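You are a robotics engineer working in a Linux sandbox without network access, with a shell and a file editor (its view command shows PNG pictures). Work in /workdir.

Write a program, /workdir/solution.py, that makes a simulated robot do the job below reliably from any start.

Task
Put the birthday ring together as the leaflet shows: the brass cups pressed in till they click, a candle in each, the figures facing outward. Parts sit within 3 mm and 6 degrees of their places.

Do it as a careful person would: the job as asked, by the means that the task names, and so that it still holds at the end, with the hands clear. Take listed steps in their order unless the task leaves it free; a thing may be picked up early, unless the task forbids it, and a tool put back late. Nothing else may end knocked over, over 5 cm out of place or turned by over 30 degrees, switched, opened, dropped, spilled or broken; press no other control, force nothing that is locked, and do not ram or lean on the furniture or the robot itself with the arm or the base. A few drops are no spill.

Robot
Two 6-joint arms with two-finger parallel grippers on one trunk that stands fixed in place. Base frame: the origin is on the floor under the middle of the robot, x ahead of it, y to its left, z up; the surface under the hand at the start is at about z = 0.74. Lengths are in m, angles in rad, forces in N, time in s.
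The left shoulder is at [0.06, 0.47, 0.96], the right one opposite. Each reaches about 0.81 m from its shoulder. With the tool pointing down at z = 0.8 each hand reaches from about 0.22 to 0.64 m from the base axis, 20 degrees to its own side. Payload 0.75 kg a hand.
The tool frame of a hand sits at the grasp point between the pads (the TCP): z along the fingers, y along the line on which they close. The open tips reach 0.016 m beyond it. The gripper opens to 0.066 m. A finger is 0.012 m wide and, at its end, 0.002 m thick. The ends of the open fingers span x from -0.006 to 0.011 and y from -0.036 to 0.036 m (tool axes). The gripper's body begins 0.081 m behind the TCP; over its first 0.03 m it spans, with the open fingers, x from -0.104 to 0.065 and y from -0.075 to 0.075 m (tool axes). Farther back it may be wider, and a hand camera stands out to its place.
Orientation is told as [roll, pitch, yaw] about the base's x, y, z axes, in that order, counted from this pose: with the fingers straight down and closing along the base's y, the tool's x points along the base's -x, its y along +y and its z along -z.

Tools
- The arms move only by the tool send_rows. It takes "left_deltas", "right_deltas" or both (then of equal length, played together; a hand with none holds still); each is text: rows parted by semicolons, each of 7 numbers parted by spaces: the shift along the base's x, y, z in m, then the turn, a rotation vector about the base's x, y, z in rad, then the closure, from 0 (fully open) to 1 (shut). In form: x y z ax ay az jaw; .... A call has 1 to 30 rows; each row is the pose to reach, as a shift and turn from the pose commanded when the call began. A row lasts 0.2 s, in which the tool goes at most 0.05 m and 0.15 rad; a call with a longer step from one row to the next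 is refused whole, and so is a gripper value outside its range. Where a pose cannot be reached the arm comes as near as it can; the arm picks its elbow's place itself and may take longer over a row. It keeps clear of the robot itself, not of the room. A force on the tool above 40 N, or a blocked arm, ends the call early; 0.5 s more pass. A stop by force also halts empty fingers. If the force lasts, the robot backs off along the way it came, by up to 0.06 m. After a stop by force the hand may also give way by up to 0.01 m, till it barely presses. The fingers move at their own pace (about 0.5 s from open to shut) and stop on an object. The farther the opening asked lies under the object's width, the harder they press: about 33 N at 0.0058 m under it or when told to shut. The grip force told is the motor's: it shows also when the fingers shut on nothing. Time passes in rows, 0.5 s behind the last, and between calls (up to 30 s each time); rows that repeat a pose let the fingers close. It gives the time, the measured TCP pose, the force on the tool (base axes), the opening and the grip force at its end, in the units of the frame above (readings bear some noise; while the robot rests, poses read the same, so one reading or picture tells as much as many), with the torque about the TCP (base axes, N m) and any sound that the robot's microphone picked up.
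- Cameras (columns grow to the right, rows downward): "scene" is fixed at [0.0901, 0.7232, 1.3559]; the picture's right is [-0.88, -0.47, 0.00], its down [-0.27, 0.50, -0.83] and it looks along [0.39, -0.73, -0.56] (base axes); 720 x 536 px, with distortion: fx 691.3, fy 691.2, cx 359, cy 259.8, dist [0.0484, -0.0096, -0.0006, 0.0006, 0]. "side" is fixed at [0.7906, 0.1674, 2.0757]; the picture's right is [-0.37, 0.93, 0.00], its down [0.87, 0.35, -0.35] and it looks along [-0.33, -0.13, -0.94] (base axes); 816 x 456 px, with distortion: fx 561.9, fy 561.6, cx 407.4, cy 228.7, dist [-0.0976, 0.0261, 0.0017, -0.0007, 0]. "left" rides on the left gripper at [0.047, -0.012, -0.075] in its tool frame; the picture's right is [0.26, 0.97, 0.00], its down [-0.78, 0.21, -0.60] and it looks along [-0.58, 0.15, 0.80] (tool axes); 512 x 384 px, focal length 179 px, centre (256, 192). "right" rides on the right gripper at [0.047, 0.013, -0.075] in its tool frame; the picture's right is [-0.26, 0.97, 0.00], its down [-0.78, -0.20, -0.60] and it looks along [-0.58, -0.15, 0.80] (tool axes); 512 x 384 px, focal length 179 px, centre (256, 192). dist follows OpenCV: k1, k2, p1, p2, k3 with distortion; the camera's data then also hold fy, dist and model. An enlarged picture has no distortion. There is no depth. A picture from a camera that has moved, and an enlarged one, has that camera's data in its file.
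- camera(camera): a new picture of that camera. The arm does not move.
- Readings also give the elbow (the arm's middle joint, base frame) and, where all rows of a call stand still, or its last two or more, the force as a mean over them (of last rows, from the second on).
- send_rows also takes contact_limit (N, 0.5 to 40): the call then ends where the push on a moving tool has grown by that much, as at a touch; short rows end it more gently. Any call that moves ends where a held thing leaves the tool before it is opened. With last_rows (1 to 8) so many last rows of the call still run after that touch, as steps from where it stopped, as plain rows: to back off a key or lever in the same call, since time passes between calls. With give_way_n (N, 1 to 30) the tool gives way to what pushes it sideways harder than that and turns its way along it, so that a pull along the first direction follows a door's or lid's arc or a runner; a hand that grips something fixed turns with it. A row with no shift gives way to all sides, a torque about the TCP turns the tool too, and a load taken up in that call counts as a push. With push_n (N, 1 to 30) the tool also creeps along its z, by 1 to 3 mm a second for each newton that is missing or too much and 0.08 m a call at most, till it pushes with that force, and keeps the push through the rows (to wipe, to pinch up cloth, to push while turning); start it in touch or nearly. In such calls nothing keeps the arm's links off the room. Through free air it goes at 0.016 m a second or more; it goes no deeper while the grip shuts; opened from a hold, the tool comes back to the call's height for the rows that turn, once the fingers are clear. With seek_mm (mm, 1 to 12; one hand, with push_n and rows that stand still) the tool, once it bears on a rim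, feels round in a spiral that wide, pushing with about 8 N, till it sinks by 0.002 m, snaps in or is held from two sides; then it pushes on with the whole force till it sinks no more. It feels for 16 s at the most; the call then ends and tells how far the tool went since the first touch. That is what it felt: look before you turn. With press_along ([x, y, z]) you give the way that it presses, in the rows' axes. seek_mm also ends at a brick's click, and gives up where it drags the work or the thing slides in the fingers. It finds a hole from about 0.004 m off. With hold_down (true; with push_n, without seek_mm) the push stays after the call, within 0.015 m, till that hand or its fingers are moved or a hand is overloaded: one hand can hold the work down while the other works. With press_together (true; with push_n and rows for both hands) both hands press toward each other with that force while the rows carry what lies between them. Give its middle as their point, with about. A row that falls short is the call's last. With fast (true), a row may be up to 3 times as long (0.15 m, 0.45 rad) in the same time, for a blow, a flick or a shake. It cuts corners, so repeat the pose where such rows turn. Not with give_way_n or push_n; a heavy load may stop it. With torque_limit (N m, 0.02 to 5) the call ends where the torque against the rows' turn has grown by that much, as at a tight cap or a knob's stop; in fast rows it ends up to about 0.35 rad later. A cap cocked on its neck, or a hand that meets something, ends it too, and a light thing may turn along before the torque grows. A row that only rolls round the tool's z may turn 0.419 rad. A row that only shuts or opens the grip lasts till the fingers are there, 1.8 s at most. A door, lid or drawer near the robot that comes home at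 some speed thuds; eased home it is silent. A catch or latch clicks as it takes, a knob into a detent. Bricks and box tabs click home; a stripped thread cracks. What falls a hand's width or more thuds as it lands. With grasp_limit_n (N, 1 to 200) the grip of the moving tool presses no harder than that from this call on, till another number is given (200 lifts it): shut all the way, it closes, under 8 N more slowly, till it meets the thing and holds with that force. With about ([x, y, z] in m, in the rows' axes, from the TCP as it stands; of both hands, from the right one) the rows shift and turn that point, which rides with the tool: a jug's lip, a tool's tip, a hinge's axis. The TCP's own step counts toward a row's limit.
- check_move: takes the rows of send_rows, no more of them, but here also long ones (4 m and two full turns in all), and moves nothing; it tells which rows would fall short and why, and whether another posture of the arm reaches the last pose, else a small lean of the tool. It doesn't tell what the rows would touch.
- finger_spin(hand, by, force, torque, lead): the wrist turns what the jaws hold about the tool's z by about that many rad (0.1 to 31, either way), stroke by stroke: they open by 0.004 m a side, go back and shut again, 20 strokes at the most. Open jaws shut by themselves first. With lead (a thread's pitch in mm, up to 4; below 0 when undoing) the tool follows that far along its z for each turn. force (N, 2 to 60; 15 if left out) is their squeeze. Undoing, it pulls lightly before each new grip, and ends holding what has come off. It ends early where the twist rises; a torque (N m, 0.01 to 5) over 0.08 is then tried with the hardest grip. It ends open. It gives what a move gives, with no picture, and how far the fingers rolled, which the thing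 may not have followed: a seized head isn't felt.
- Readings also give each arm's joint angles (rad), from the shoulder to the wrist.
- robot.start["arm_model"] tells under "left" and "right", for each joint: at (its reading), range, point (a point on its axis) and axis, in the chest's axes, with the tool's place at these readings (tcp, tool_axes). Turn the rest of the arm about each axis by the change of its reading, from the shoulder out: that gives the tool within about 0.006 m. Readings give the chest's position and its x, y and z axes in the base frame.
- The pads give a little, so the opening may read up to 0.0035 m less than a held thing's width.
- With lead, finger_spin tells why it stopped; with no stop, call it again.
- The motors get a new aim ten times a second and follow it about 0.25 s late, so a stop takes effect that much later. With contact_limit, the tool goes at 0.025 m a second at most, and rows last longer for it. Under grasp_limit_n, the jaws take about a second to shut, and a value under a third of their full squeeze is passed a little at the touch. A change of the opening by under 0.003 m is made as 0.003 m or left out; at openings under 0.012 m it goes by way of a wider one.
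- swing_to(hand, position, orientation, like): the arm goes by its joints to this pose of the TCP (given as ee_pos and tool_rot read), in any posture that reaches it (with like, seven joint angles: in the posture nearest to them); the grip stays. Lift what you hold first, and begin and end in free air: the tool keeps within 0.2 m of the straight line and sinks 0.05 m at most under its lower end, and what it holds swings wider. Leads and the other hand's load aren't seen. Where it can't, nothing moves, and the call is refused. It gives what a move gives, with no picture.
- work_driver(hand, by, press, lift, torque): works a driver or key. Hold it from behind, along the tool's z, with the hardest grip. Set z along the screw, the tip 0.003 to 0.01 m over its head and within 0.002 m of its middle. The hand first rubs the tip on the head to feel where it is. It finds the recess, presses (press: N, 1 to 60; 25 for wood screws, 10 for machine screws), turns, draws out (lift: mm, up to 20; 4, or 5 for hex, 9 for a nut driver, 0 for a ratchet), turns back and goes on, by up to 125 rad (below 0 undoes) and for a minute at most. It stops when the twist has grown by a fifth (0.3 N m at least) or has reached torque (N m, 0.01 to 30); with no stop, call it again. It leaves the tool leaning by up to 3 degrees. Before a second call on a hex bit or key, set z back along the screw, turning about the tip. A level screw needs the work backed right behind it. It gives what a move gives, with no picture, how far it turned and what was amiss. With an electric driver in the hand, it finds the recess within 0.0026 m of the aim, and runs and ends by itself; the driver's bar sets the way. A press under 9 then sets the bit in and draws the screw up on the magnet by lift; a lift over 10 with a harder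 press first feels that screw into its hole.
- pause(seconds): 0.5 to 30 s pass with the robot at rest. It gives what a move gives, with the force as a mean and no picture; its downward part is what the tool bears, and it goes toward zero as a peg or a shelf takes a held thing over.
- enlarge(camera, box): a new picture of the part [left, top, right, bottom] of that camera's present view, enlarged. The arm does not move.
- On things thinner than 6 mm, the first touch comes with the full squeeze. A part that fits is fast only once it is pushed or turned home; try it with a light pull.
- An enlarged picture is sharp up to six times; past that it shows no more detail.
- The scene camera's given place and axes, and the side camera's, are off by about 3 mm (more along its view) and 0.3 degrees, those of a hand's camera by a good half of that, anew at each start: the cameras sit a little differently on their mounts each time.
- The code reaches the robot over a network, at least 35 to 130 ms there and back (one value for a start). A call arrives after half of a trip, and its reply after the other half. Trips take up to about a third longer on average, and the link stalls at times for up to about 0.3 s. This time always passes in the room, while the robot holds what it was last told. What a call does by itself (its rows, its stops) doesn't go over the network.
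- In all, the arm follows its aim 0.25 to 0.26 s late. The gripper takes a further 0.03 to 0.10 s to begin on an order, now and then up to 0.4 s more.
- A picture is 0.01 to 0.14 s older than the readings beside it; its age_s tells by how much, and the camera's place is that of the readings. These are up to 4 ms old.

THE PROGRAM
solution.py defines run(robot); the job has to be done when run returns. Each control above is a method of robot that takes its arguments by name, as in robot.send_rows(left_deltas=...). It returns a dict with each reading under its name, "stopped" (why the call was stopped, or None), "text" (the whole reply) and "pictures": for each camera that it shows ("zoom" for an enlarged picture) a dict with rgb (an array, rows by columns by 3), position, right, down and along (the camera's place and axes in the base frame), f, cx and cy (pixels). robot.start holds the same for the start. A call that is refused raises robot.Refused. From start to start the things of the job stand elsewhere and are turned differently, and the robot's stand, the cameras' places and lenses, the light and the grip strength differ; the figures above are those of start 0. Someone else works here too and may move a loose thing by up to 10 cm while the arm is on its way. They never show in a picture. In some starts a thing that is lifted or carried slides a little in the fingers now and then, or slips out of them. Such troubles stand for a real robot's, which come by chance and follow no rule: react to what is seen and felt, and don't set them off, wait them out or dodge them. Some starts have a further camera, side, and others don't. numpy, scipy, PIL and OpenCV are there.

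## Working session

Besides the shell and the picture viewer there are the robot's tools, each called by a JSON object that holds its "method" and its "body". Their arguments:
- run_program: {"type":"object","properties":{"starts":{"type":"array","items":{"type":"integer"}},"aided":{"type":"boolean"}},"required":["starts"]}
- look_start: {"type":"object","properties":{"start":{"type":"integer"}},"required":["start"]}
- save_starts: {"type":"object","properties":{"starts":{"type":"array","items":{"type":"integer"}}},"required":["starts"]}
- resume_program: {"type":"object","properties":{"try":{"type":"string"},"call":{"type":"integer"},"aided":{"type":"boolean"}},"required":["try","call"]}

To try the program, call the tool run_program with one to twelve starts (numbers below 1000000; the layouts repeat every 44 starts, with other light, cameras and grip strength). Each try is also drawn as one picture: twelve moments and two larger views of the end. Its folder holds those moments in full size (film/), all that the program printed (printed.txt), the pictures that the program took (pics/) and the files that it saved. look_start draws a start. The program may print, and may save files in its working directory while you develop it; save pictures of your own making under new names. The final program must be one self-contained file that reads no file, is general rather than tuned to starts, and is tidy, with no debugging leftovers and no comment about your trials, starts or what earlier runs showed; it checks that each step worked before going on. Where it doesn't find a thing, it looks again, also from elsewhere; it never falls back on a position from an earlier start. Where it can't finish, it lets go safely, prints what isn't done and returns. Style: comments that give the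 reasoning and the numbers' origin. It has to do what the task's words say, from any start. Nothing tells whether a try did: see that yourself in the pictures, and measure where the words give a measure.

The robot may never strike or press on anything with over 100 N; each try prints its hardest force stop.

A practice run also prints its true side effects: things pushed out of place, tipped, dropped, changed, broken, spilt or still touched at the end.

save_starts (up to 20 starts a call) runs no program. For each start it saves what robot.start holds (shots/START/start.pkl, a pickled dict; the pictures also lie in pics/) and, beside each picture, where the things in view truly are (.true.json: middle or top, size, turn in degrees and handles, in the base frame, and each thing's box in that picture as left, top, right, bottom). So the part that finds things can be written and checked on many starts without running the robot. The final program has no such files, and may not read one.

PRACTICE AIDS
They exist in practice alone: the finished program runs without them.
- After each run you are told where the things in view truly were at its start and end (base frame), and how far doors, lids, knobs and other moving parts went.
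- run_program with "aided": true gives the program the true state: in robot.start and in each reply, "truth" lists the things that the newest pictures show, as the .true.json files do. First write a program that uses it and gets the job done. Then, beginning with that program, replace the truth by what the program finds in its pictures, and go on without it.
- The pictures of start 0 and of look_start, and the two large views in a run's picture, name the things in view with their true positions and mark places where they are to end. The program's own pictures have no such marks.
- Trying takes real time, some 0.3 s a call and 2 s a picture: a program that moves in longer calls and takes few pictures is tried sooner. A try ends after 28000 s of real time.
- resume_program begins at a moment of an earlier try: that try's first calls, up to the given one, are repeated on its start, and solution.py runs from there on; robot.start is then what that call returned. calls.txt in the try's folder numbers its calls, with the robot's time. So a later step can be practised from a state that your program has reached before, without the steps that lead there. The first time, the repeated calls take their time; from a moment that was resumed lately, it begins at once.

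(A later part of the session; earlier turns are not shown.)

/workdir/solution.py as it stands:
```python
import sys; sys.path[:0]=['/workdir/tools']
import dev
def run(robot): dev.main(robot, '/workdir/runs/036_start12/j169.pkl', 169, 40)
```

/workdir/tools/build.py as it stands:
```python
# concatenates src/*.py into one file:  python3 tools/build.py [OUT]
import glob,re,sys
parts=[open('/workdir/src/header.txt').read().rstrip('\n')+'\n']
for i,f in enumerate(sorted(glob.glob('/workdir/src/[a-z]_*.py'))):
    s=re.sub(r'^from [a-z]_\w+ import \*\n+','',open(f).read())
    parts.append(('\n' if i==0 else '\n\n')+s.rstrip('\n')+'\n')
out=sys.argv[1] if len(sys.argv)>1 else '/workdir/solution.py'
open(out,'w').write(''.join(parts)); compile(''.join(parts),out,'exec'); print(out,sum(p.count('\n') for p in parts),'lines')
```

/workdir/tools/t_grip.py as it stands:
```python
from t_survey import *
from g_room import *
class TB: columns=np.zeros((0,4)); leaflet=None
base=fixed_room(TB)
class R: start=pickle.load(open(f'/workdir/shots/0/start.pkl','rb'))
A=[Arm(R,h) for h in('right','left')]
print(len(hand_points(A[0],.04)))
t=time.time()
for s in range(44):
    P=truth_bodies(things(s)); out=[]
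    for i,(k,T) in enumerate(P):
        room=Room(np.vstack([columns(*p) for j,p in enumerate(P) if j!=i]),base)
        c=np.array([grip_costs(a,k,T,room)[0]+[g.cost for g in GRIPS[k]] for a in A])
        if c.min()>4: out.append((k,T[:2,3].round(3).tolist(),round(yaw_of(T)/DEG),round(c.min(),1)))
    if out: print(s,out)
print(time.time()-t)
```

```bash
cd /workdir; cat src/d_arm.py; cat tools/dev.py tools/stub.sh tools/sum.sh
```

```text
from c_vision import *


# ---------------------------------------------------------------- the arms
# Link lengths, joint ranges and the camera's mount are those of robot.start["arm_model"] and of
# the data sheet. The left arm is the mirror image of the right one.

UPPER_ARM, FOREARM, WRIST = 0.30585, 0.300, 0.1997
ELBOW_CRANK = 0.19595              # the upper arm's own bend
MOUNT = pose(np.array([[-0.2560, -0.7758, -0.5767], [0.9667, -0.2055, -0.1527],
                       [0.0, -0.5966, 0.8025]]), (0.0472, 0.01245, -0.0755))
# Inside the joints' ranges, and clear of a straight elbow or wrist: with the elbow under 0.75 rad
# its friction alone reads as nearly the 40 N that stop a move.
LOWEST = np.array([-1.3, -1.0, 0.75, -2.2, 0.3, -2.98])
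HIGHEST = np.array([2.0, 1.18, 2.7, 2.2, 2.14, 2.98])
EASY_ELBOW = 0.9                   # bent this far, the elbow's friction reads as 30 N at the most
# Friction keeps each joint this far behind its aim (rad), and the arm hangs this far under it,
# with the wrist 0.45 m out. At the shoulder both grow with the reach, by the second row a metre.
DRAG = np.array([[2.5, 21.0, 10.0, 2.5, 5.5, 4.0], [0, 24.0, 0, 0, 0, 0]]) * 1e-3
SAG = np.array([[0.0, 23.0, 6.0, 0.0, 0.5, 0.0], [0, 53.0, 0, 0, 0, 0]]) * 1e-3
# The torque with which each joint follows its aim (N m per rad), from its lag under a push. The
# elbow's friction bears half of what comes on it, so it counts as twice as stiff as it is.
STIFFNESS = np.array([43.0, 265.0, 450.0, 24.0, 45.0, 10.0])


class Trouble(Exception):
    """A step did not go as planned; the text says how."""


class Arm:
    """One arm. Poses are true ones, as far as errors holds what its readings get wrong."""

    def __init__(self, robot, name):
        self.robot, self.name = robot, name
        self.side = 1 if name == "right" else -1
        self.shoulder = np.array([0.06, -0.47 * self.side, 0.96])
        mirror = np.diag([1.0, self.side, 1.0, 1.0])
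        self.mount = mirror @ MOUNT @ np.diag([self.side, 1.0, 1.0, 1.0])
        self.calibrate(np.zeros(18))
        self.drag, self.sag = DRAG.copy(), SAG.copy()
        self.white = np.ones(3, np.float32)
        self.jaw, self.clicked = 0.0, False
        self.frame = robot.start["pictures"][name]     # a whole picture, for the camera's lens
        self.read(robot.start)
        self.aim, self.stop = self.q, None

    def calibrate(self, errors):
        """Errors: six of the joints' zeros, six of the shoulder's pose, six of the camera's."""
        self.errors = errors
        self.base = nudged(pose(None, self.shoulder), errors[6:12]) @ pose(None, -self.shoulder)
        self.eye = nudged(self.mount, errors[12:])

    def reading(self, q):
        """The tool's pose that the robot reads, or is told, at these joint angles."""
        waist = rot_z(self.side * q[0])
        forearm = waist @ rot_y(q[1] + q[2])
        R = forearm @ rot_z(self.side * q[3]) @ rot_y(q[4]) @ rot_z(self.side * q[5])
        elbow = self.shoulder + waist @ rot_y(q[1] + ELBOW_CRANK)[:, 2] * UPPER_ARM
        return pose(R, elbow + forearm[:, 2] * FOREARM + R[:, 2] * WRIST)

    def angles(self, T, elbow=ELBOW_CRANK):
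        """The inverse of reading, elbow up; the wrist stays in the reach of this elbow angle."""
        x, y, z = (T[..., :3, 3] - T[..., :3, 2] * WRIST - self.shoulder).T
        reach = UPPER_ARM ** 2 + FOREARM ** 2 + 2 * UPPER_ARM * FOREARM * np.cos(elbow - ELBOW_CRANK)
        waist, out = np.arctan2(y, x), np.minimum(np.hypot(x, y), np.sqrt(np.abs(reach - z ** 2)))
        cosine = (out ** 2 + z ** 2 - UPPER_ARM ** 2 - FOREARM ** 2) / (2 * UPPER_ARM * FOREARM)
        bend = np.arccos(np.clip(cosine, -1, 1))
        rise = np.arctan2(out, z) - np.arctan2(FOREARM * np.sin(bend), UPPER_ARM + FOREARM * np.cos(bend))
        M = rot_y(-rise - bend) @ rot_z(-waist) @ T[..., :3, :3]
        return np.stack([self.side * waist, rise - ELBOW_CRANK, bend + ELBOW_CRANK,
                         self.side * np.arctan2(M[..., 1, 2], M[..., 0, 2]),
                         np.arccos(np.clip(M[..., 2, 2], -1, 1)),
                         self.side * np.arctan2(M[..., 2, 1], -M[..., 2, 0])], -1)

    def tool(self, q):
        return self.base @ self.reading(q + self.errors[:6])

    def joints(self, T, elbow=0.5):
        q = self.angles(inverse(self.base) @ T, elbow + self.errors[2]) - self.errors[:6]
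        q[..., 5] = wrap(q[..., 5])
        return q

    def reaches(self, T, margin=0.0):
        q = self.joints(T)
        return ((q >= LOWEST + margin) & (q <= HIGHEST - margin)).all(-1)

    @property
    def T(self):
        return self.tool(self.q)

    def read(self, reply):
        # The pose is told in finer steps than the joints are, so the joints are taken from it.
        roll, pitch, yaw = reply[self.name + "_tool_rot"]
        self.q = self.angles(pose(rot_z(yaw) @ rot_y(pitch) @ rot_x(roll) @ DOWN,
                                  reply[self.name + "_ee_pos"]))
        self.width = reply[self.name + "_gripper_width"]
        self.clicked |= any(sound in str(reply.get("heard")) for sound in ("snap", "click"))
        self.reply = reply

    def swing(self, q):
        """Aim at these joint angles in absolute terms, which rows, being relative, cannot do."""
        T = self.reading(q)
        R = T[:3, :3] @ DOWN
        angles = [np.arctan2(R[2, 1], R[2, 2]), -np.arcsin(R[2, 0]), np.arctan2(R[1, 0], R[0, 0])]
        with contextlib.suppress(self.robot.Refused):
            self.read(self.robot.swing_to(hand=self.name, position=T[:3, 3].tolist(),
                                          orientation=[float(a) for a in angles],
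                                          like=np.insert(q, 2, 0.0).tolist()))
            self.aim = self.q if self.reply["stopped"] else q

    def play(self, aims):
        """Send the joints through these aims. Returns whether they ran without a stop."""
        steps = []
        for aim in aims:
            last = steps[-1] if steps else self.aim
            step = difference(self.reading(aim), self.reading(last))
            count = int(max(norm(step[:3]) / 0.036, norm(step[3:]) / 0.12)) + 1
            steps += [last + (aim - last) * (i + 1) / count for i in range(count)]
        for first in range(0, len(steps), 24):
            chunk, origin = steps[first:first + 24], self.reading(self.aim)
            rows = "; ".join(" ".join(f"{v:.5f}" for v in (*difference(self.reading(q), origin), self.jaw))
                             for q in chunk)
            self.read(self.robot.send_rows(**{self.name + "_deltas": rows}))
            short = "out of reach" in self.reply["text"]
            self.aim, self.stop = chunk[-1], self.reply["stopped"] or "a row fell short" * short
            if self.stop:
                # A stop leaves the aim near where the arm has got to; it is set anew.
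                self.aim = self.q
                self.swing(self.aim_for(np.zeros(6)))
                return False
        return True

    def lag(self, q, way):
        """How far each joint's aim is from it while it turns this way (1 or -1) or rests (0)."""
        out = UPPER_ARM * np.sin(q[1] + ELBOW_CRANK) + FOREARM * np.sin(q[1] + q[2])
        return np.array([1, out - 0.45]) @ (way * self.drag - self.sag)

    def follow(self, path):
        """Move the joints along a path, aiming ahead of it by what their friction holds back."""
        path = np.array(path)
        moves = np.diff(np.vstack([self.q, path]), axis=0)
        way, travelled, aims = np.zeros(6), np.zeros(6), []
        for q, move in zip(path, moves):
            # A joint turns about only for more than the 1.5 mrad step of its encoder.
            travelled = np.where(move * travelled < 0, move, travelled + move)
            way = np.where(np.abs(travelled) > 1.2e-3, np.sign(travelled), way)
            aims.append(q + self.lag(q, way))
        # The slack is taken up first, so that all joints set off together.
        first = path[min(2, len(path) - 1)] - self.q
        if not self.play([self.q + self.lag(self.q, np.sign(first) * (np.abs(first) > 1.2e-3))] + aims):
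            return False
        # Each arm has its own friction, which is learnt a little from every move.
        more = np.clip(self.aim - self.q - self.lag(self.q, way), -DRAG[0], DRAG[0]) * np.abs(way)
        self.drag[0] += 0.12 * more * way
        self.sag[0] -= 0.12 * more
        return True

    def line(self, start, end, step=0.02, elbow=0.5):
        """Joint angles along a straight line between two poses, as near as the arm reaches."""
        whole = difference(end, start)
        count = int(max(norm(whole[:3]) / step, norm(whole[3:]) / 0.1)) + 1
        poses = np.array([nudged(start, whole * (i + 1) / count) for i in range(count)])
        return list(np.clip(self.joints(poses, elbow), LOWEST - 0.08, HIGHEST + 0.04))

    def upward(self, T, height, step=0.02):
        """A line straight up, but drawn in by some millimetres where it would stretch the elbow."""
        return self.line(T, shifted(T, UP * height), step, min(self.joints(T)[2], EASY_ELBOW))

    def glide(self, T, step=0.02):
        return self.follow(self.line(self.T, T, step))

    def lift(self, height):
        return self.follow(self.upward(self.T, height, 0.006))

    def slopes(self, point):
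        """How a point of the tool moves, and how the tool turns, with each joint."""
        at = pose(None, point)
        return np.array([difference(self.tool(self.q + step) @ at, self.T @ at)
                         for step in np.eye(6) * 1e-5]).T / 1e-5

    def aim_for(self, step):
        """The aim for a small step; joints that are to stay aim at the middle of their slack."""
        return self.q + step + self.lag(self.q, np.sign(step))

    def nudge(self, step, still=()):
        """A correction. A joint that rests further behind its aim than expected has that much more
        friction, so the step is added to that aim. The joints named as still keep theirs."""
        aim = self.aim_for(step)
        aim = np.where((self.aim + step - aim) * step > 0, self.aim + step, aim)
        aim[list(still)] = self.aim[list(still)]
        return self.play([aim])

    def relax(self):
        return self.play([self.aim_for(np.zeros(6))])

    def dip(self, T, point, span=0.0):
        """Lower a point of the tool through where it is at the pose T, true to about 0.7 mm.

        Joints that set off together stick and slip by a millimetre or two. So the waist and the
        elbow line up 7 mm higher, and the shoulder alone goes down. A feature that spans some
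        length has to be turned right as well.
        """
        hover = self.joints(T)
        hover[1] += 7 * MM / self.slopes(point)[2, 1]
        if not self.follow(list(np.linspace(self.q, hover, 5)[1:])):
            return False
        at, used = pose(None, point), [0, 1, 2, 5][:3 + (span > 0)]
        for nudges_left in range(7, -1, -1):
            J, miss = self.slopes(point), difference(T @ at, self.T @ at)
            left = miss - J[:, 1] * miss[2] / J[2, 1]
            if norm(left[:2]) + span * abs(left[5]) < 0.6 * MM + span * 0.004 or not nudges_left:
                break
            step = np.zeros(6)
            step[used] = np.linalg.solve(J[np.ix_(used, used)], miss[used])
            if not self.nudge(step * (np.abs(step) > [0.0005, 0, 0.001, 0, 0, 0.002]), still=[1, 3, 4]):
                return False
        aim = self.aim_for(np.eye(6)[1] * (miss[2] - 3 * MM) / J[2, 1])
        return self.play([(self.aim + aim) / 2, aim])

    def sink(self, depth):
        """Go straight down, giving way sideways, till something bears the tool or by this depth.

        The arm gives 0.3 mm a newton near its shoulder and 1.2 mm far out; no step presses with
        more than 11 N.
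        """
        floor = self.T[2, 3] - depth
        stride = min(8 * MM, 11 * (self.slopes(np.zeros(3))[2] ** 2 / STIFFNESS).sum())
        while self.T[2, 3] > floor:
            before = self.T
            step = self.joints(shifted(before, -UP * stride)) - self.q
            aim = self.aim_for(step * [0, 1, 0, 0, 0, 0]) + step * [1, 0, 1, 1, 1, 1]
            if not self.play([aim - step / 2, aim]):
                return False
            if before[2, 3] - self.T[2, 3] < 0.375 * stride:
                break
        return True

    def press(self, point, force):
        """Press a point of the tool straight down with a force, and ease off again."""
        step = self.slopes(point)[:3].T @ (-UP * force) / STIFFNESS
        touch = self.aim_for(step * [0, 1, 0, 0, 0, 0]) - step * [0, 1, 0, 0, 0, 0]
        self.play([touch + step * share for share in (0.2, 0.4, 0.6, 0.8, 1, 1, 1, 1, 0.5, 0)])

    def set_jaw(self, width):
        self.jaw = float(np.clip(1 - width / OPEN, 0, 1))
        return self.play([self.aim])

    def picture(self, box):
        return self.robot.enlarge(camera=self.name, box=[int(v) for v in box])["pictures"]["zoom"]

    def wide_view(self):
        """The upper half of the camera's view, which the fingers leave free, at twice the size."""
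        left, right = self.picture((0, 0, 256, 192)), self.picture((256, 0, 512, 192))
        return HandView(self, dict(left, rgb=np.hstack([left["rgb"], right["rgb"]])))

    def close_view(self, points, border=12 * MM):
        """A picture enlarged, by four times at most, to what lies round these points."""
        local = apply(inverse(self.T @ self.eye), points)
        depth = np.maximum(local[:, 2:], 0.03)
        f, centre, size = self.frame["f"], [self.frame["cx"], self.frame["cy"]], np.array([512, 384])
        low = np.clip(((local[:, :2] - border) / depth * f).min(0) + centre, 0, size)
        high = np.clip(((local[:, :2] + border) / depth * f).max(0) + centre, 0, size)
        extent = np.ceil(128 * max(((high - low) / size).max(), 0.25)) * np.array([4, 3])
        corner = np.clip(np.rint((low + high - extent) / 2), 0, size - extent)
        return HandView(self, self.picture((*corner, *(corner + extent))))


def evenly(start, end):
    """Joint angles that go evenly from start to end."""
    count = int((np.abs(end - start) / [0.05, 0.05, 0.05, 0.09, 0.09, 0.09]).max()) + 1
    return list(np.linspace(start, end, count + 1)[1:])


class HandView(View):
    """A picture from a hand's camera, in which the fingers hide their part."""

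    def __init__(self, arm, picture):
        super().__init__(picture, arm.white)
        self.arm, self.q, self.width = arm, arm.q, arm.width
        self.place()

    def place(self):
        """Put the camera where the arm's calibration has it."""
        tool = self.arm.tool(self.q)
        self.T = tool @ self.arm.eye
        fingers = self.draw(finger_solids(self.width), tool)
        self.hidden = cv2.dilate(fingers, np.ones((2 * int(self.f / 90) + 1,) * 2, np.uint8))

    @property
    def tool(self):
        """The tool's pose that goes with the camera's, which a fit may have corrected."""
        return self.T @ inverse(self.arm.eye)


def tool_axes(yaw, lean=0.0, toward=0.0):
    """Fingers down with the camera behind them as seen along yaw, then leant to point toward."""
    return turn(lean * np.array([np.sin(toward), -np.cos(toward), 0])) @ rot_z(yaw) @ DOWN
# dev harness: logs and overlays round the real modules
import sys,pickle,os,time,traceback; sys.path[:0]=['/workdir/src','/workdir/tools']
import k_job, j_errand, h_world, i_plan, d_arm, c_vision
from k_job import *
from dbg import overlay
np.set_printoptions(precision=1,suppress=True,linewidth=200)
F=open('log.txt','a'); ROBOT=[None]; N=[0]; JOB=[None]
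def log(*a): print(*a,file=F,flush=True)
def mm(v): return np.array(v)*1000
class Spy:
    USUAL=('time','left_','right_','chest','stops so far','right joints allow','left joints allow')
    def __init__(s,r): s.r=r; s.n=0; s.t=0
    seen=[]; tcp=[np.zeros(3)]
    def truth(s,r):
        t=r.get('truth') or []
        if isinstance(t,dict): t=t.get('things',[])
        tcp=s.tcp=[np.array(r[h+'_ee_pos']) for h in('left','right') if h+'_ee_pos' in r] or s.tcp
        for x in t:
            c=np.array(x['centre']); n=x['name']
            if any(n==m and norm(c-d)<0.006 for m,d in s.seen): continue
            job=JOB[0]; e=job and job.errand
            if e and e.held is not None and min(norm(c-p) for p in tcp)<0.08: continue
            s.seen.append((n,c))
            if job and job.world.table is not None:
                near=min([norm(apply(th.T,CORES[th.kind].mean(0))[:2]-c[:2]) for th in job.world.things if th.kind in n.split() or (th.kind in QUARTERS and 'quarter' in n)],default=1)
                if near>0.015: log('MOVED',s.n,n,c.round(3).tolist(),'tilt',x.get('tilt'),'from belief %.0f mm'%(near*1000))
    def __getattr__(s,k):
        f=getattr(s.r,k)
        if not callable(f) or k=='Refused': return f
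        def g(**kw):
            if s.n>=s.most: raise Enough()
            r=f(**kw); s.n+=1; s.t=r.get('time',s.t)
            s.truth(r)
            if k not in('camera','enlarge'):
                for l in r['text'].split('\n'):
                    if not l.startswith(s.USUAL): log('    >>',s.n,k,l[:200])
            return r
        return g
def shot(view,items,tag=''):
    N[0]+=1; cv2.imwrite(f'o{N[0]:03d}{tag}.jpg',overlay(view,items)[...,::-1]); return N[0]
def save(job,name):
    w=job.world; r=w.arms[0].robot; fx=w.fixed; w.fixed=None; rs=[a.reply for a in w.arms]; e=job.errand; job.errand=None
    for a in w.arms: a.robot=None; a.reply=None
    pickle.dump(job,open(name,'wb')); w.fixed=fx; job.errand=e
    for a,x in zip(w.arms,rs): a.robot=r; a.reply=x
def restore(robot,path):
    job=pickle.load(open(path,'rb')); w=job.world; w.fixed=fixed_room(w.table)
    for a in w.arms: a.robot=robot; a.read(robot.start)
    return job
def wrap_(cls,name,before=None,after=None):
    f=getattr(cls,name)
    def g(self,*a,**k):
        c=before(self,*a,**k) if before else None
        r=f(self,*a,**k)
        if after: after(self,r,c,*a,**k)
        return r
    setattr(cls,name,g)
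LAST=[None]
def fit_(views,bodies,*a,**k):
    if LAST[0]==(id(views[0]),ROBOT[0].n,tuple(b.kind for b in bodies)):
        H=c_vision.fit(views,bodies,*a,**k); sc=min(b.score for b in bodies)
        if sc>LAST[1]+.05: LAST[1]=sc; log('     refit',f'o{shot(views[0],bodies,bodies[-1].kind)}',*[f'{b.kind} {b.score:.2f}/{b.count} {mm(difference(b.T,T))}' for b,T in zip(bodies,LAST[2])])
        return H
    T0=[b.T.copy() for b in bodies]; v=views[0]
    rec=pickle.dumps(dict(raw=cv2.imencode('.jpg',v.raw,[1,96])[1],hidden=cv2.imencode('.png',v.hidden)[1],T=v.T,f=v.f,centre=v.centre,white=v.arm.white,bodies=bodies,args=a,tool=v.tool,arm=v.arm.name))
    H=c_vision.fit(views,bodies,*a,**k)
    LAST[:]=[(id(v),ROBOT[0].n,tuple(b.kind for b in bodies)) if bodies[0].kind!='five' or a[0] is not None or not a[1] else None,min(b.score for b in bodies),T0]
    n=shot(views[0],bodies,bodies[-1].kind); open(f'v{n:03d}.pkl','wb').write(rec)
    log('   fit',f'o{n}',*[f'{b.kind} {b.score:.2f}/{b.count} {mm(difference(b.T,T))}' for b,T in zip(bodies,T0)]); return H
h_world.fit=j_errand.fit=k_job.fit=fit_
def things(w): return '; '.join(f"{t.kind} {t.T[0,3]:.3f},{t.T[1,3]:.3f}"+(f" y{yaw_of(t.T)/DEG:.0f}" if t.kind not in('cup','candle') else '')+(' LYING' if t.T[2,2]<.9 else '') for t in w.things if not t.seated)
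_find=h_world.find
def find_(views,kind,*a,**k):
    r=_find(views,kind,*a,**k); log('   find',kind,len(views),*[f"[{b.colour_score*100:.0f} {b.score*100:.0f} {b.T[0,3]:.3f},{b.T[1,3]:.3f}{' L'*int(b.T[2,2]<.9)}]" for b in r[:COUNTS[kind]+1]]); return r
h_world.find=find_
def step0(job,place):
    n=ROBOT[0].n; save(job,f'j{n}.pkl'); log(f'STEP call {n} t {ROBOT[0].t:.0f}',place,'ring',mm(job.ring[:2,3]),round(yaw_of(job.ring)/DEG))
wrap_(Job,'step',step0)
wrap_(World,'survey',None,lambda w,*a:log('SURVEY',things(w)))
wrap_(World,'find_again',lambda w,t:log('FIND AGAIN',t,'call',ROBOT[0].n))
wrap_(Errand,'approach',lambda e:log('  pick',e.kind,e.arm.name,'lean',e.grip.lean,'w',mm(e.grip.width),'final',e.move.final,mm(e.move.start[:2,3]),'->',mm(e.move.end[:2,3]),'elbow %.2f %.2f'%tuple(e.arm.joints(T@e.grip.T)[2] for T in (e.move.start,e.move.end)),'LYING'*int(e.move.start[2,2]<.9)),lambda e,r,c:r or log('  replan'))
wrap_(Errand,'pick',None,lambda e,r,c:log('  picked w',mm(e.arm.width).round(1),'held off',mm(difference(e.held,inverse(e.grip.T)))))
def dip1(a,r,c,T,p,span=0): d=difference(a.T@pose(None,p),T@pose(None,p)); log('   dip',ROBOT[0].n-c,'calls',mm(d),'F',a.reply[a.name+'_ft_force'])
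wrap_(Arm,'dip',lambda *a:ROBOT[0].n,dip1)
wrap_(Arm,'sink',lambda a,d:(ROBOT[0].n,a.T),lambda a,r,c,d:log('   sink',ROBOT[0].n-c[0],'calls, to seat',round((d-.004)*1000,1),'went',mm(difference(a.T,c[1])),'F',a.reply[a.name+'_ft_force']))
wrap_(Arm,'press',lambda a,p,f:a.T@pose(None,p),lambda a,r,c,p,f:log('   press',f,'clicked',a.clicked,mm(difference(a.T@pose(None,p),c))))
wrap_(Errand,'give_up',lambda e:log('GIVE UP holds',e.holds(),'w',mm(e.arm.width)))
wrap_(Place,'misfit',None,lambda p,r,c,*a:log('  misfit',p,'%.1f mm %.1f deg'%(r[0]*1000,r[1]/DEG)))
wrap_(Job,'look_over',lambda j:(save(j,f'j{ROBOT[0].n}.pkl'),log('LOOK OVER call',ROBOT[0].n)))
P=open('plays.txt','a')
def play1(a,r,c,aims): print(ROBOT[0].n,a.name[0],sys._getframe(2).f_code.co_name,len(aims),'q',mm(a.q).round().astype(int),'aim-q',mm(a.aim-a.q).round().astype(int),'tcp',mm(a.T[:3,3]),'F',a.reply[a.name+'_ft_force'],'w',mm(a.width),file=P,flush=True)
wrap_(Arm,'play',None,play1)
wrap_(Arm,'dip',lambda a,T,p,span=0:print('DIP to q',mm(a.joints(T)).round().astype(int),'tcp',mm(T[:3,3]),file=P))
def swing1(a,r,c,q):
    if c[1] and np.abs(a.q-c[0]).max()>0.021: log('   DRIFT',ROBOT[0].n,a.name,mm(a.q-c[0]))
wrap_(Arm,'swing',lambda a,q:(a.q,q is a.aim),swing1)
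import builtins
def print_(*a): log('PRINT',*a); None
k_job.print=print_
class Enough(BaseException): pass
def main(robot,resume=None,call=0,most=10**6):
    robot=ROBOT[0]=Spy(robot); robot.n=call; robot.most=call+most; t0=time.process_time()
    job=JOB[0]=restore(robot,resume) if resume else Job(robot)
    try:
        if not resume: job.prepare()
        job.build()
    except Trouble as t: print_('GIVING UP '+str(t))
    except Enough: return
    except Exception: log(traceback.format_exc()); print('CRASH')
    job.withdraw()
    save(job,'end.pkl'); log('END',robot.n,'t',robot.t,'cpu',round(time.process_time()-t0),[str(p) for p in job.undone()]); print('undone',len(job.undone()))
#!/bin/bash
# stub.sh [RUN CALL [MOST_CALLS]] : dev harness as solution.py
if [ -n "$1" ]; then a=", '/workdir/runs/$1/j$2.pkl', $2"; fi
if [ -n "$3" ]; then a="$a, $3"; fi
printf "import sys; sys.path[:0]=['/workdir/tools']\nimport dev\ndef run(robot): dev.main(robot$a)\n" > /workdir/solution.py
#!/bin/bash
# sum.sh NNN : troubles of a batch
for d in /workdir/runs/$1_start*; do echo "== $(basename $d) $(grep END $d/log.txt | cut -c1-150) dips $(grep -c '   dip' $d/log.txt)"; grep -E 'PRINT|>>.*(stopped|out of reach|thud|left the tool)|Traceback|Error|MOVED|DRIFT' $d/log.txt | sed 's/PRINT Looking again, since//' | cut -c1-130 | uniq -c | head -${2:-12}; done
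```

```bash
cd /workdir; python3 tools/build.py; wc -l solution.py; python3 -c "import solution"
```

```text
/workdir/solution.py 2486 lines
2486 solution.py
```

{"method": "run_program", "body": {"starts": [63]}}

```text
start 63: the program ran to its end; ended at 1128 s after 751 calls; force stops 0; side effects: none; picture: runs/040_start63/film.png
truly, at the start (base frame, m): ring quarter middle [0.459, 0.035, 0.749], turned 72.0 degrees; ring quarter middle [0.506, 0.257, 0.749], turned -98.0 degrees; ring quarter middle [0.236, 0.322, 0.749], turned 90.0 degrees; ring quarter middle [0.367, 0.211, 0.749], turned 77.0 degrees; birthday candle middle [0.51, -0.098, 0.785], turned -174.0 degrees; birthday candle middle [0.514, -0.137, 0.785], turned -174.0 degrees; birthday candle middle [0.519, -0.176, 0.785], turned -174.0 degrees; birthday candle middle [0.523, -0.214, 0.785], turned -174.0 degrees; birthday candle middle [0.527, -0.253, 0.785], turned -174.0 degrees; heart figure middle [0.304, -0.157, 0.764], turned -22.0 degrees; flower figure middle [0.226, 0.113, 0.768], turned 63.0 degrees; five figure middle [0.255, -0.221, 0.771], turned -162.0 degrees; brass candle cup middle [0.365, 0.081, 0.752], turned -60.0 degrees; brass candle cup middle [0.263, 0.037, 0.752], turned 100.0 degrees; brass candle cup middle [0.266, -0.081, 0.752], turned -90.0 degrees; brass candle cup middle [0.35, -0.088, 0.752], turned 82.0 degrees
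truly, at the end (base frame, m): ring quarter middle [0.347, 0.057, 0.749], turned -32.0 degrees; ring quarter middle [0.245, 0.034, 0.749], turned 57.0 degrees; ring quarter middle [0.268, -0.067, 0.749], turned 148.0 degrees; ring quarter middle [0.37, -0.044, 0.749], turned -122.0 degrees; birthday candle middle [0.375, 0.042, 0.798], turned 164.0 degrees; birthday candle middle [0.26, 0.062, 0.798], turned 166.0 degrees; birthday candle middle [0.226, 0.009, 0.798], turned 114.0 degrees; birthday candle middle [0.293, -0.086, 0.798], turned 163.0 degrees; birthday candle middle [0.356, -0.072, 0.798], turned -152.0 degrees; heart figure middle [0.39, -0.019, 0.771], turned -100.0 degrees; flower figure middle [0.322, 0.075, 0.775], turned 171.0 degrees; five figure middle [0.24, -0.052, 0.778], turned -55.0 degrees; brass candle cup middle [0.356, -0.072, 0.761], turned 71.0 degrees; brass candle cup middle [0.26, 0.062, 0.761], turned 80.0 degrees; brass candle cup middle [0.375, 0.042, 0.761], turned -33.0 degrees; brass candle cup middle [0.293, -0.086, 0.761], turned 88.0 degrees
Looking again, since the left arm was stopped: a row fell short.
Looking again, since the left arm was stopped: a row fell short.
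Looking again, since the left arm was stopped: a row fell short.
Looking again, since the left arm was stopped: a row fell short.
```

```bash
cd /workdir; ls runs/040_start63 | head; grep -n -i "reach" runs/040_start63/calls.txt | head; wc -l runs/040_start63/calls.txt; head -5 runs/040_start63/calls.txt | cut -c1-300
```

```text
calls.txt
film
film.png
pics
printed.txt
solution.py
751 runs/040_start63/calls.txt
1 1.7 s swing_to
2 3.4 s swing_to
3 7.2 s send_rows
4 7.3 s enlarge
5 7.4 s enlarge
```

View /workdir/runs/040_start63/film.png

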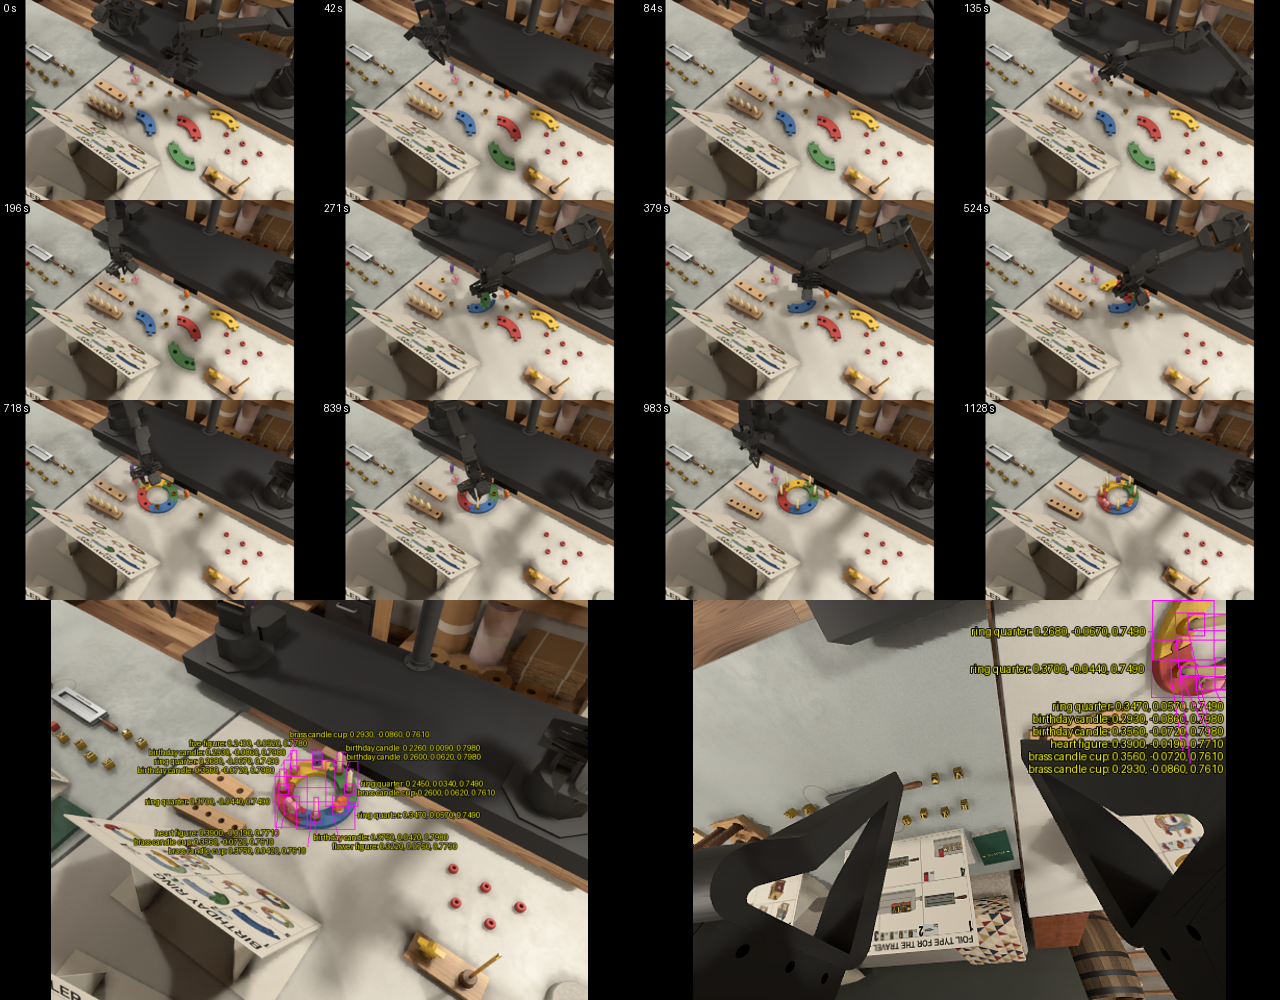

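```bash
cd /workdir/tools; time python3 t_grip.py; cat truth.py ld.py
```

```text
2026
0 [('blue', [0.538, 0.017], -174, np.float64(4.3)), ('candle', [0.562, -0.109], 180, np.float64(4.6))]
5 [('candle', [0.544, -0.059], -166, np.float64(4.7)), ('candle', [0.553, -0.097], -166, np.float64(7.1)), ('candle', [0.562, -0.135], -166, np.float64(5.0)), ('five', [0.656, -0.218], 66, np.float64(5.1))]
7 [('blue', [0.527, -0.004], 82, np.float64(5.5)), ('candle', [0.632, -0.198], 178, np.float64(4.7)), ('candle', [0.63, -0.237], 178, np.float64(7.1)), ('candle', [0.629, -0.276], 178, np.float64(4.5))]
8 [('candle', [0.525, -0.054], 180, np.float64(5.0)), ('heart', [0.544, 0.013], 6, np.float64(9.8)), ('cup', [0.674, -0.18], -32, np.float64(4.4))]
9 [('cup', [0.716, -0.271], -49, np.float64(4.7))]
10 [('heart', [0.722, -0.274], 148, np.float64(inf))]
12 [('candle', [0.576, -0.063], 174, np.float64(7.5)), ('candle', [0.572, -0.102], 174, np.float64(5.2))]
13 [('candle', [0.605, -0.118], 177, np.float64(6.9)), ('candle', [0.603, -0.157], 177, np.float64(5.5)), ('candle', [0.602, -0.196], 177, np.float64(4.2))]
14 [('blue', [0.561, 0.031], -3, np.float64(6.5)), ('candle', [0.585, -0.115], -168, np.float64(4.4)), ('candle', [0.593, -0.153], -168, np.float64(7.1)), ('candle', [0.601, -0.191], -168, np.float64(6.6)), ('candle', [0.61, -0.23], -168, np.float64(9.8))]
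15 [('flower', [0.568, -0.029], -158, np.float64(5.1)), ('cup', [0.646, -0.2], 69, np.float64(6.8))]
16 [('candle', [0.621, -0.106], 175, np.float64(7.4)), ('candle', [0.617, -0.145], 175, np.float64(6.8)), ('candle', [0.614, -0.184], 175, np.float64(6.5))]
18 [('candle', [0.61, -0.07], 174, np.float64(10.4)), ('candle', [0.606, -0.108], 174, np.float64(7.0)), ('candle', [0.602, -0.147], 174, np.float64(6.3)), ('five', [0.69, -0.186], -177, np.float64(7.2))]
19 [('yellow', [0.227, 0.322], 90, np.float64(6.5))]
20 [('five', [0.543, -0.004], -156, np.float64(4.6))]
21 [('candle', [0.637, -0.206], 177, np.float64(4.8)), ('candle', [0.635, -0.245], 177, np.float64(4.8)), ('candle', [0.633, -0.284], 177, np.float64(4.7))]
22 [('green', [0.505, 0.033], 79, np.float64(4.2))]
23 [('heart', [0.221, -0.184], 97, np.float64(4.3))]
24 [('blue', [0.554, 0.003], 44, np.float64(4.3)), ('green', [0.621, 0.177], -107, np.float64(5.3)), ('candle', [0.622, -0.177], -175, np.float64(4.3)), ('candle', [0.625, -0.216], -175, np.float64(7.1)), ('candle', [0.629, -0.255], -175, np.float64(6.3)), ('candle', [0.632, -0.293], -175, np.float64(5.1))]
25 [('flower', [0.668, -0.377], 128, np.float64(4.7))]
26 [('candle', [0.566, -0.077], -176, np.float64(6.5)), ('candle', [0.568, -0.116], -176, np.float64(5.9)), ('flower', [0.534, -0.001], -32, np.float64(4.4))]
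27 [('candle', [0.561, -0.043], 179, np.float64(6.8)), ('candle', [0.56, -0.082], 179, np.float64(5.9))]
36 [('candle', [0.549, -0.095], 177, np.float64(4.2))]
39 [('candle', [0.588, -0.158], 180, np.float64(4.3)), ('heart', [0.675, -0.261], 68, np.float64(16.4)), ('flower', [0.581, 0.091], 16, np.float64(6.9))]
41 [('candle', [0.612, -0.055], -152, np.float64(6.5)), ('candle', [0.63, -0.089], -152, np.float64(8.1)), ('candle', [0.649, -0.124], -152, np.float64(13.3)), ('candle', [0.667, -0.158], -152, np.float64(13.2)), ('candle', [0.685, -0.193], -152, np.float64(5.7))]
42 [('five', [0.691, -0.258], 165, np.float64(5.4))]
43 [('blue', [0.599, -0.029], -77, np.float64(19.1)), ('flower', [0.614, -0.157], -149, np.float64(inf))]
31.72921085357666
import json,glob
def things(s):
    out=[]
    for f in sorted(glob.glob(f'/workdir/shots/{s}/pics/*.true.json')):
        for t in json.load(open(f))['things']:
            if not any(u['name']==t['name'] and u['centre']==t['centre'] for u in out): out.append(t)
    return out
import sys,pickle; sys.path[:0]=['/workdir/src','/workdir/tools']
from k_job import *
np.set_printoptions(precision=3,suppress=True,linewidth=200)
def load(run,call):
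    job=pickle.load(open(f'/workdir/runs/{run}/j{call}.pkl','rb')); job.world.fixed=fixed_room(job.world.table); return job
def plan_picture(job,path,extra=()):
    w=job.world; m=w.room().maps[0]; img=np.clip((m-TABLE)/0.12,0,1); img=(255*(1-img)*(m>0)*0.7+255*(m==0)).astype(np.uint8); img=cv2.cvtColor(img,cv2.COLOR_GRAY2BGR)
    px=lambda p:tuple(int(v) for v in np.rint((np.array(p[:2])-Room.ORIGIN)/Room.PIXEL)[::-1])
    cells=w.table.cells.reshape(-1,2)
    for c in cells[w.table.room_at(cells)>0]:
        x,y=px(c); img[y,x]=(0,200,0)
    cv2.circle(img,px(job.ring[:2,3]),int(.104/Room.PIXEL),(255,0,0),1)
    for kind,T in extra:
        for c in columns(kind,T): cv2.circle(img,px(c),1,(0,0,255),-1)
    cv2.imwrite(path,img[::-1,::-1][100:560,100:900])
real	0m32.176s
user	0m32.078s
sys	0m0.212s
```

```bash
cd /workdir; cat src/f_table.py; grep -n "^def \|^class \|^[A-Z_]* =" src/e_finding.py src/c_vision.py
```

```text
from e_finding import *


# ---------------------------------------------------------------- what else is on the table

LEAFLET_SIZE = np.array([420, 305]) * MM     # A3 on a stand that leans back by 30 degrees
LEAFLET_AXES = rot_y(30 * DEG) @ np.array([[0, 0, -1], [-1, 0, 0], [0, 1, 0.0]])
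# Patches of plain colour in its drawings: mm right of its middle and up from the table.
LEAFLET_SPOTS = {"blue": [(-178, 222), (-153, 232), (-130, 230), (88, 76), (101, 78)],
                 "green": [(-81, 228), (-74, 208), (71, 48), (76, 35), (-135, 45)],
                 "yellow": [(45, 206), (75, 211), (88, 25), (112, 28), (-100, 23)],
                 "red": [(175, 240), (181, 222), (124, 58), (118, 70), (-70, 52)]}


def find_leaflet(views):
    """The leaflet's pose (x right, y up its face, z out of it), or None if no view shows it."""
    def match(places):
        score = 0.0
        for colour, spots in LEAFLET_SPOTS.items():
            x, y, z = (np.array(spots) * MM @ LEAFLET_AXES[:, :2].T).T
            c, s = np.cos(places[:, 2:]), np.sin(places[:, 2:])
            points = np.stack([places[:, :1] + c * x - s * y, places[:, 1:2] + s * x + c * y,
                               TABLE + z + 0 * c], -1)
            seen = [seen_at(view, points, view.likeness(colour), view.hidden) for view in views]
            score += (sum(like * weight for like, weight in seen)
                      / (sum(weight for _, weight in seen) + 0.02)).mean(1)
        return score / len(LEAFLET_SPOTS)

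    place, span = np.array([0.65, 0.0, 0.0]), np.array([0.15, 0.3, 12 * DEG])
    for steps in (np.array([8 * MM, 8 * MM, 4 * DEG]), np.array([2 * MM, 2 * MM, 0.7 * DEG])):
        axes = [np.arange(-reach, reach + step / 2, step) for reach, step in zip(span, steps)]
        places = place + np.stack(np.meshgrid(*axes), -1).reshape(-1, 3)
        score = match(places)
        place, span = places[score > 0.95 * score.max()].mean(0), 1.5 * steps
    return flat(*place) @ pose(LEAFLET_AXES) if score.max() > 0.4 else None


def bareness(view):
    """How much each pixel looks like the bare table: pale, and not much darker than in a shadow."""
    light = view.rgb.mean(2)
    pale = np.clip((0.20 - np.hypot(*chroma(view.rgb))) / 0.08, 0, 1)
    usual = np.percentile(light[(pale > 0.5) & (view.hidden == 0)], 70) if pale.any() else 255
    return (pale * np.clip((light / usual - 0.22) / 0.1, 0, 1)).astype(np.float32)


class Table:
    """Where the table top is bare, and how high the racks and other people's things stand on it."""

    def __init__(self, views, parts):
        self.leaflet = find_leaflet(views)
        points = grid_points(AREA, TABLE + LAYERS[0])
        self.cells = points[..., :2]
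        total, weights, clear = 0.01, 0.01, []
        for view in views:
            known = np.zeros_like(view.hidden)
            for kind, T in parts:
                known |= cv2.dilate(view.draw(SOLIDS[kind], T), np.ones((7, 7), np.uint8))
            bare = bareness(view)
            clear.append(cv2.erode(np.max([bare, view.likeness("wood"), known], 0), np.ones((5, 5))))
            bare, weight = seen_at(view, points, bare, view.hidden | known)
            total, weights = total + bare * np.sqrt(weight), weights + np.sqrt(weight)
        covered = total / weights < 0.6

        # The floor shows along the map's near border; thin dark lines, like the joint to the
        # next table, must not tie other things to it.
        solid = ndimage.binary_opening(np.pad(covered, 2, "edge"), np.ones((4, 4)))[2:-2, 2:-2]
        labels, _ = ndimage.label(solid)
        floor = np.isin(labels, labels[0][labels[0] > 0])
        behind = np.zeros_like(floor)
        if self.leaflet is not None:
            behind = leaflet_distance(self.leaflet, points) < 3 * MM
        rim = ndimage.binary_dilation(floor, iterations=5)     # it lies in the robot's shadow
        taken = ndimage.binary_opening(covered & ~rim & ~behind, np.ones((3, 3)))

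        # The wooden racks are boards 20 mm thick. Above that, the space over a taken cell is
        # empty from where one view sees the table, a board or a known part through it.
        steps = np.arange(22, 200, 4) * MM
        stacks = points[taken][:, None] * [1, 1, 0] + np.outer(TABLE + steps, UP)
        empty = np.zeros(stacks.shape[:2], bool)
        for view, image in zip(views, clear):
            bare, weight = seen_at(view, stacks, image, view.hidden)
            empty |= (bare > 0.7) & (weight > 0)
        empty[:, -1] = True
        self.heights = np.zeros(taken.shape)
        self.heights[taken] = steps[empty.argmax(1)]

        under_parts = np.zeros_like(covered)
        for kind, T in parts:
            for x, y, radius, _ in columns(kind, T):
                under_parts |= norm(self.cells - [x, y]) < radius + 12 * MM
        self.bare = ((weights > 0.06) | under_parts) & ~taken & ~floor & ~behind
        self.room = ndimage.distance_transform_edt(np.pad(self.bare, 1))[1:-1, 1:-1] * CELL
        tops = ndimage.maximum_filter(self.heights, 2, origin=-1)[::2, ::2]
        self.columns = np.c_[self.cells[::2, ::2][tops > 0] + CELL / 2,
                             np.full((tops > 0).sum(), CELL), TABLE + tops[tops > 0]]

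    def room_at(self, places):
        """The radius of the bare patch round each of these places."""
        index = np.clip(np.rint((places - AREA[0]) / CELL).astype(int), 0, np.array(self.room.shape) - 1)
        return self.room[index[..., 0], index[..., 1]]


def leaflet_distance(leaflet, points):
    """Distance from the leaflet and from the space behind it that its stand takes up."""
    u, v, out = np.moveaxis(apply(inverse(leaflet), points), -1, 0)
    beyond = np.maximum([np.abs(u) - LEAFLET_SIZE[0] / 2, v - LEAFLET_SIZE[1], out], 0)
    return np.sqrt((beyond ** 2).sum(0))


def columns(kind, T):
    """A part as upright cylinders that contain it: rows of x, y, radius and top."""
    if kind in QUARTERS:
        angle = np.linspace(-42, 42, 13) * DEG
        spine = np.vstack([np.c_[r * np.sin(angle), r * np.cos(angle) - 82, 0 * angle + 18]
                           for r in (69, 82, 95)] + [[64.3, -30.4, 18]])
        return np.insert(apply(T, spine * MM), 2, 9.5 * MM, axis=1)
    if kind in FIGURES and T[2, 2] > 0.9:
        half, top = corners(kind).max(0)[::2]
        spine = apply(T, [(x, 0, top) for x in np.linspace(-1, 1, 5) * (half - 5 * MM)] + [(0, 0, 17 * MM)])
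        return np.insert(spine, 2, [7 * MM] * 5 + [11 * MM], axis=1)
    if abs(T[2, 2]) > 0.9:
        radius, top = corners(kind).max(0)[::2]
        ends = apply(T, np.outer([0, 0.5, 1], UP * top))
        return np.c_[ends[:, :2], [radius] * 3, np.maximum(ends[:, 2], ends[[0, 0, 2], 2])]
    # A lying part is covered by thin columns over its corners and its core.
    points = apply(T, np.vstack([corners(kind), CORES[kind]]))
    cells = np.unique(np.rint(points[:, :2] / (5 * MM)), axis=0) * 5 * MM
    return np.c_[cells, np.tile([6 * MM if kind == "candle" else 4 * MM, points[:, 2].max()], (len(cells), 1))]
src/e_finding.py:6:CELL = 3 * MM
src/e_finding.py:7:LAYERS = np.array([4, 11, 19, 28, 38, 49, 61]) * MM      # heights over the table
src/e_finding.py:8:AREA = (np.array([0.14, -0.52]), np.array([0.82, 0.52]))  # all that the hands can reach on it
src/e_finding.py:11:def grid_points(area, z):
src/e_finding.py:16:def seen_at(view, points, image, hidden):
src/e_finding.py:25:def colour_volume(views, colour, area, layers, known=()):
src/e_finding.py:40:def proposals(views, kind, area=AREA, known=(), on_ring=False, least=0.45):
src/e_finding.py:74:def resting_body(kind, T, shift=5 * MM, yaw=15 * DEG):
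src/e_finding.py:82:def showing(views, kind, T, most=5):
src/e_finding.py:93:def find(views, kind, area=AREA, known=(), on_ring=False):
src/e_finding.py:114:ERROR_SPREAD = np.r_[0.025, 0.010, 0.010, 0.055, 0.055, 0.055, [4 * MM] * 3, [0.005] * 3,
src/e_finding.py:118:def camera_shift(views):
src/e_finding.py:130:class Sighting:
src/e_finding.py:143:def sighting(view, index, kind, T, others, slack):
src/e_finding.py:154:def adjust(arms, sightings, parts, centres):
src/e_finding.py:185:def camera_slopes(view):
src/e_finding.py:195:def first_sightings(views):
src/e_finding.py:205:def calibrate(arms, views):
src/c_vision.py:8:COLOURS = {"blue": (134, 22, 0.20, 9), "green": (-138, 25, 0.20, 9), "yellow": (-78, 13, 0.36, 9),
src/c_vision.py:14:def chroma(rgb):
src/c_vision.py:19:def likeness(rgb, colour):
src/c_vision.py:29:class View:
src/c_vision.py:99:def table_white(rgb):
src/c_vision.py:116:def spread(shift, tilt, axes=np.eye(3)):
src/c_vision.py:122:class Body:
src/c_vision.py:143:def outline_points(view, body, cover, low_cover, spacing=4.0):
src/c_vision.py:182:def hole_points(view, T, hole, spacing):
src/c_vision.py:194:def cup_points(view, T, points, normals, spacing):
src/c_vision.py:209:def round_about(size, spacing):
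src/c_vision.py:215:def circle_points(view, T, local, out):
src/c_vision.py:221:def find_edges(view, pixels, normals, colour, reach):
src/c_vision.py:257:def fit(views, bodies, camera_prior=None, others=(), reaches=(12, 6, 3, 3)):
src/c_vision.py:327:def lies_low(body):
src/c_vision.py:331:def nearness(body, eye):
```

```bash
cd /workdir; ls -d runs/*start10 runs/*start16; for d in runs/03*_start10 runs/03*_start16; do echo $d; grep -E "STEP.*(five|flower|heart)" $d/log.txt | head -8; done
```

```text
runs/012_start10
runs/013_start10
runs/014_start10
runs/031_start10
runs/036_start10
runs/036_start16
runs/031_start10
runs/036_start10
STEP call 492 t 760 a five in the yellow quarter ring [370.7  12.1] -119
STEP call 523 t 804 a flower in the blue quarter ring [370.8  13.2] -119
STEP call 541 t 838 a flower in the blue quarter ring [370.8  13.2] -119
STEP call 557 t 866 a flower in the blue quarter ring [370.8  13.2] -119
STEP call 585 t 903 a heart in the red quarter ring [370.8  13.6] -119
STEP call 648 t 1004 a heart in the red quarter ring [370.   12.3] -119
STEP call 709 t 1105 a heart in the red quarter ring [370.3  13. ] -119
STEP call 770 t 1204 a heart in the red quarter ring [369.9  12.4] -119
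runs/036_start16
STEP call 539 t 802 a five in the yellow quarter ring [413.5  -8.6] 0
STEP call 606 t 916 a five in the yellow quarter ring [412.7  -6.4] 0
STEP call 677 t 1043 a five in the yellow quarter ring [412.4  -7.1] 0
STEP call 748 t 1168 a five in the yellow quarter ring [412.9  -6.7] 1
STEP call 782 t 1230 a flower in the blue quarter ring [412.5  -6.8] 1
STEP call 801 t 1264 a flower in the blue quarter ring [412.5  -6.8] 1
STEP call 823 t 1300 a heart in the red quarter ring [409.1  -3.9] 0
```

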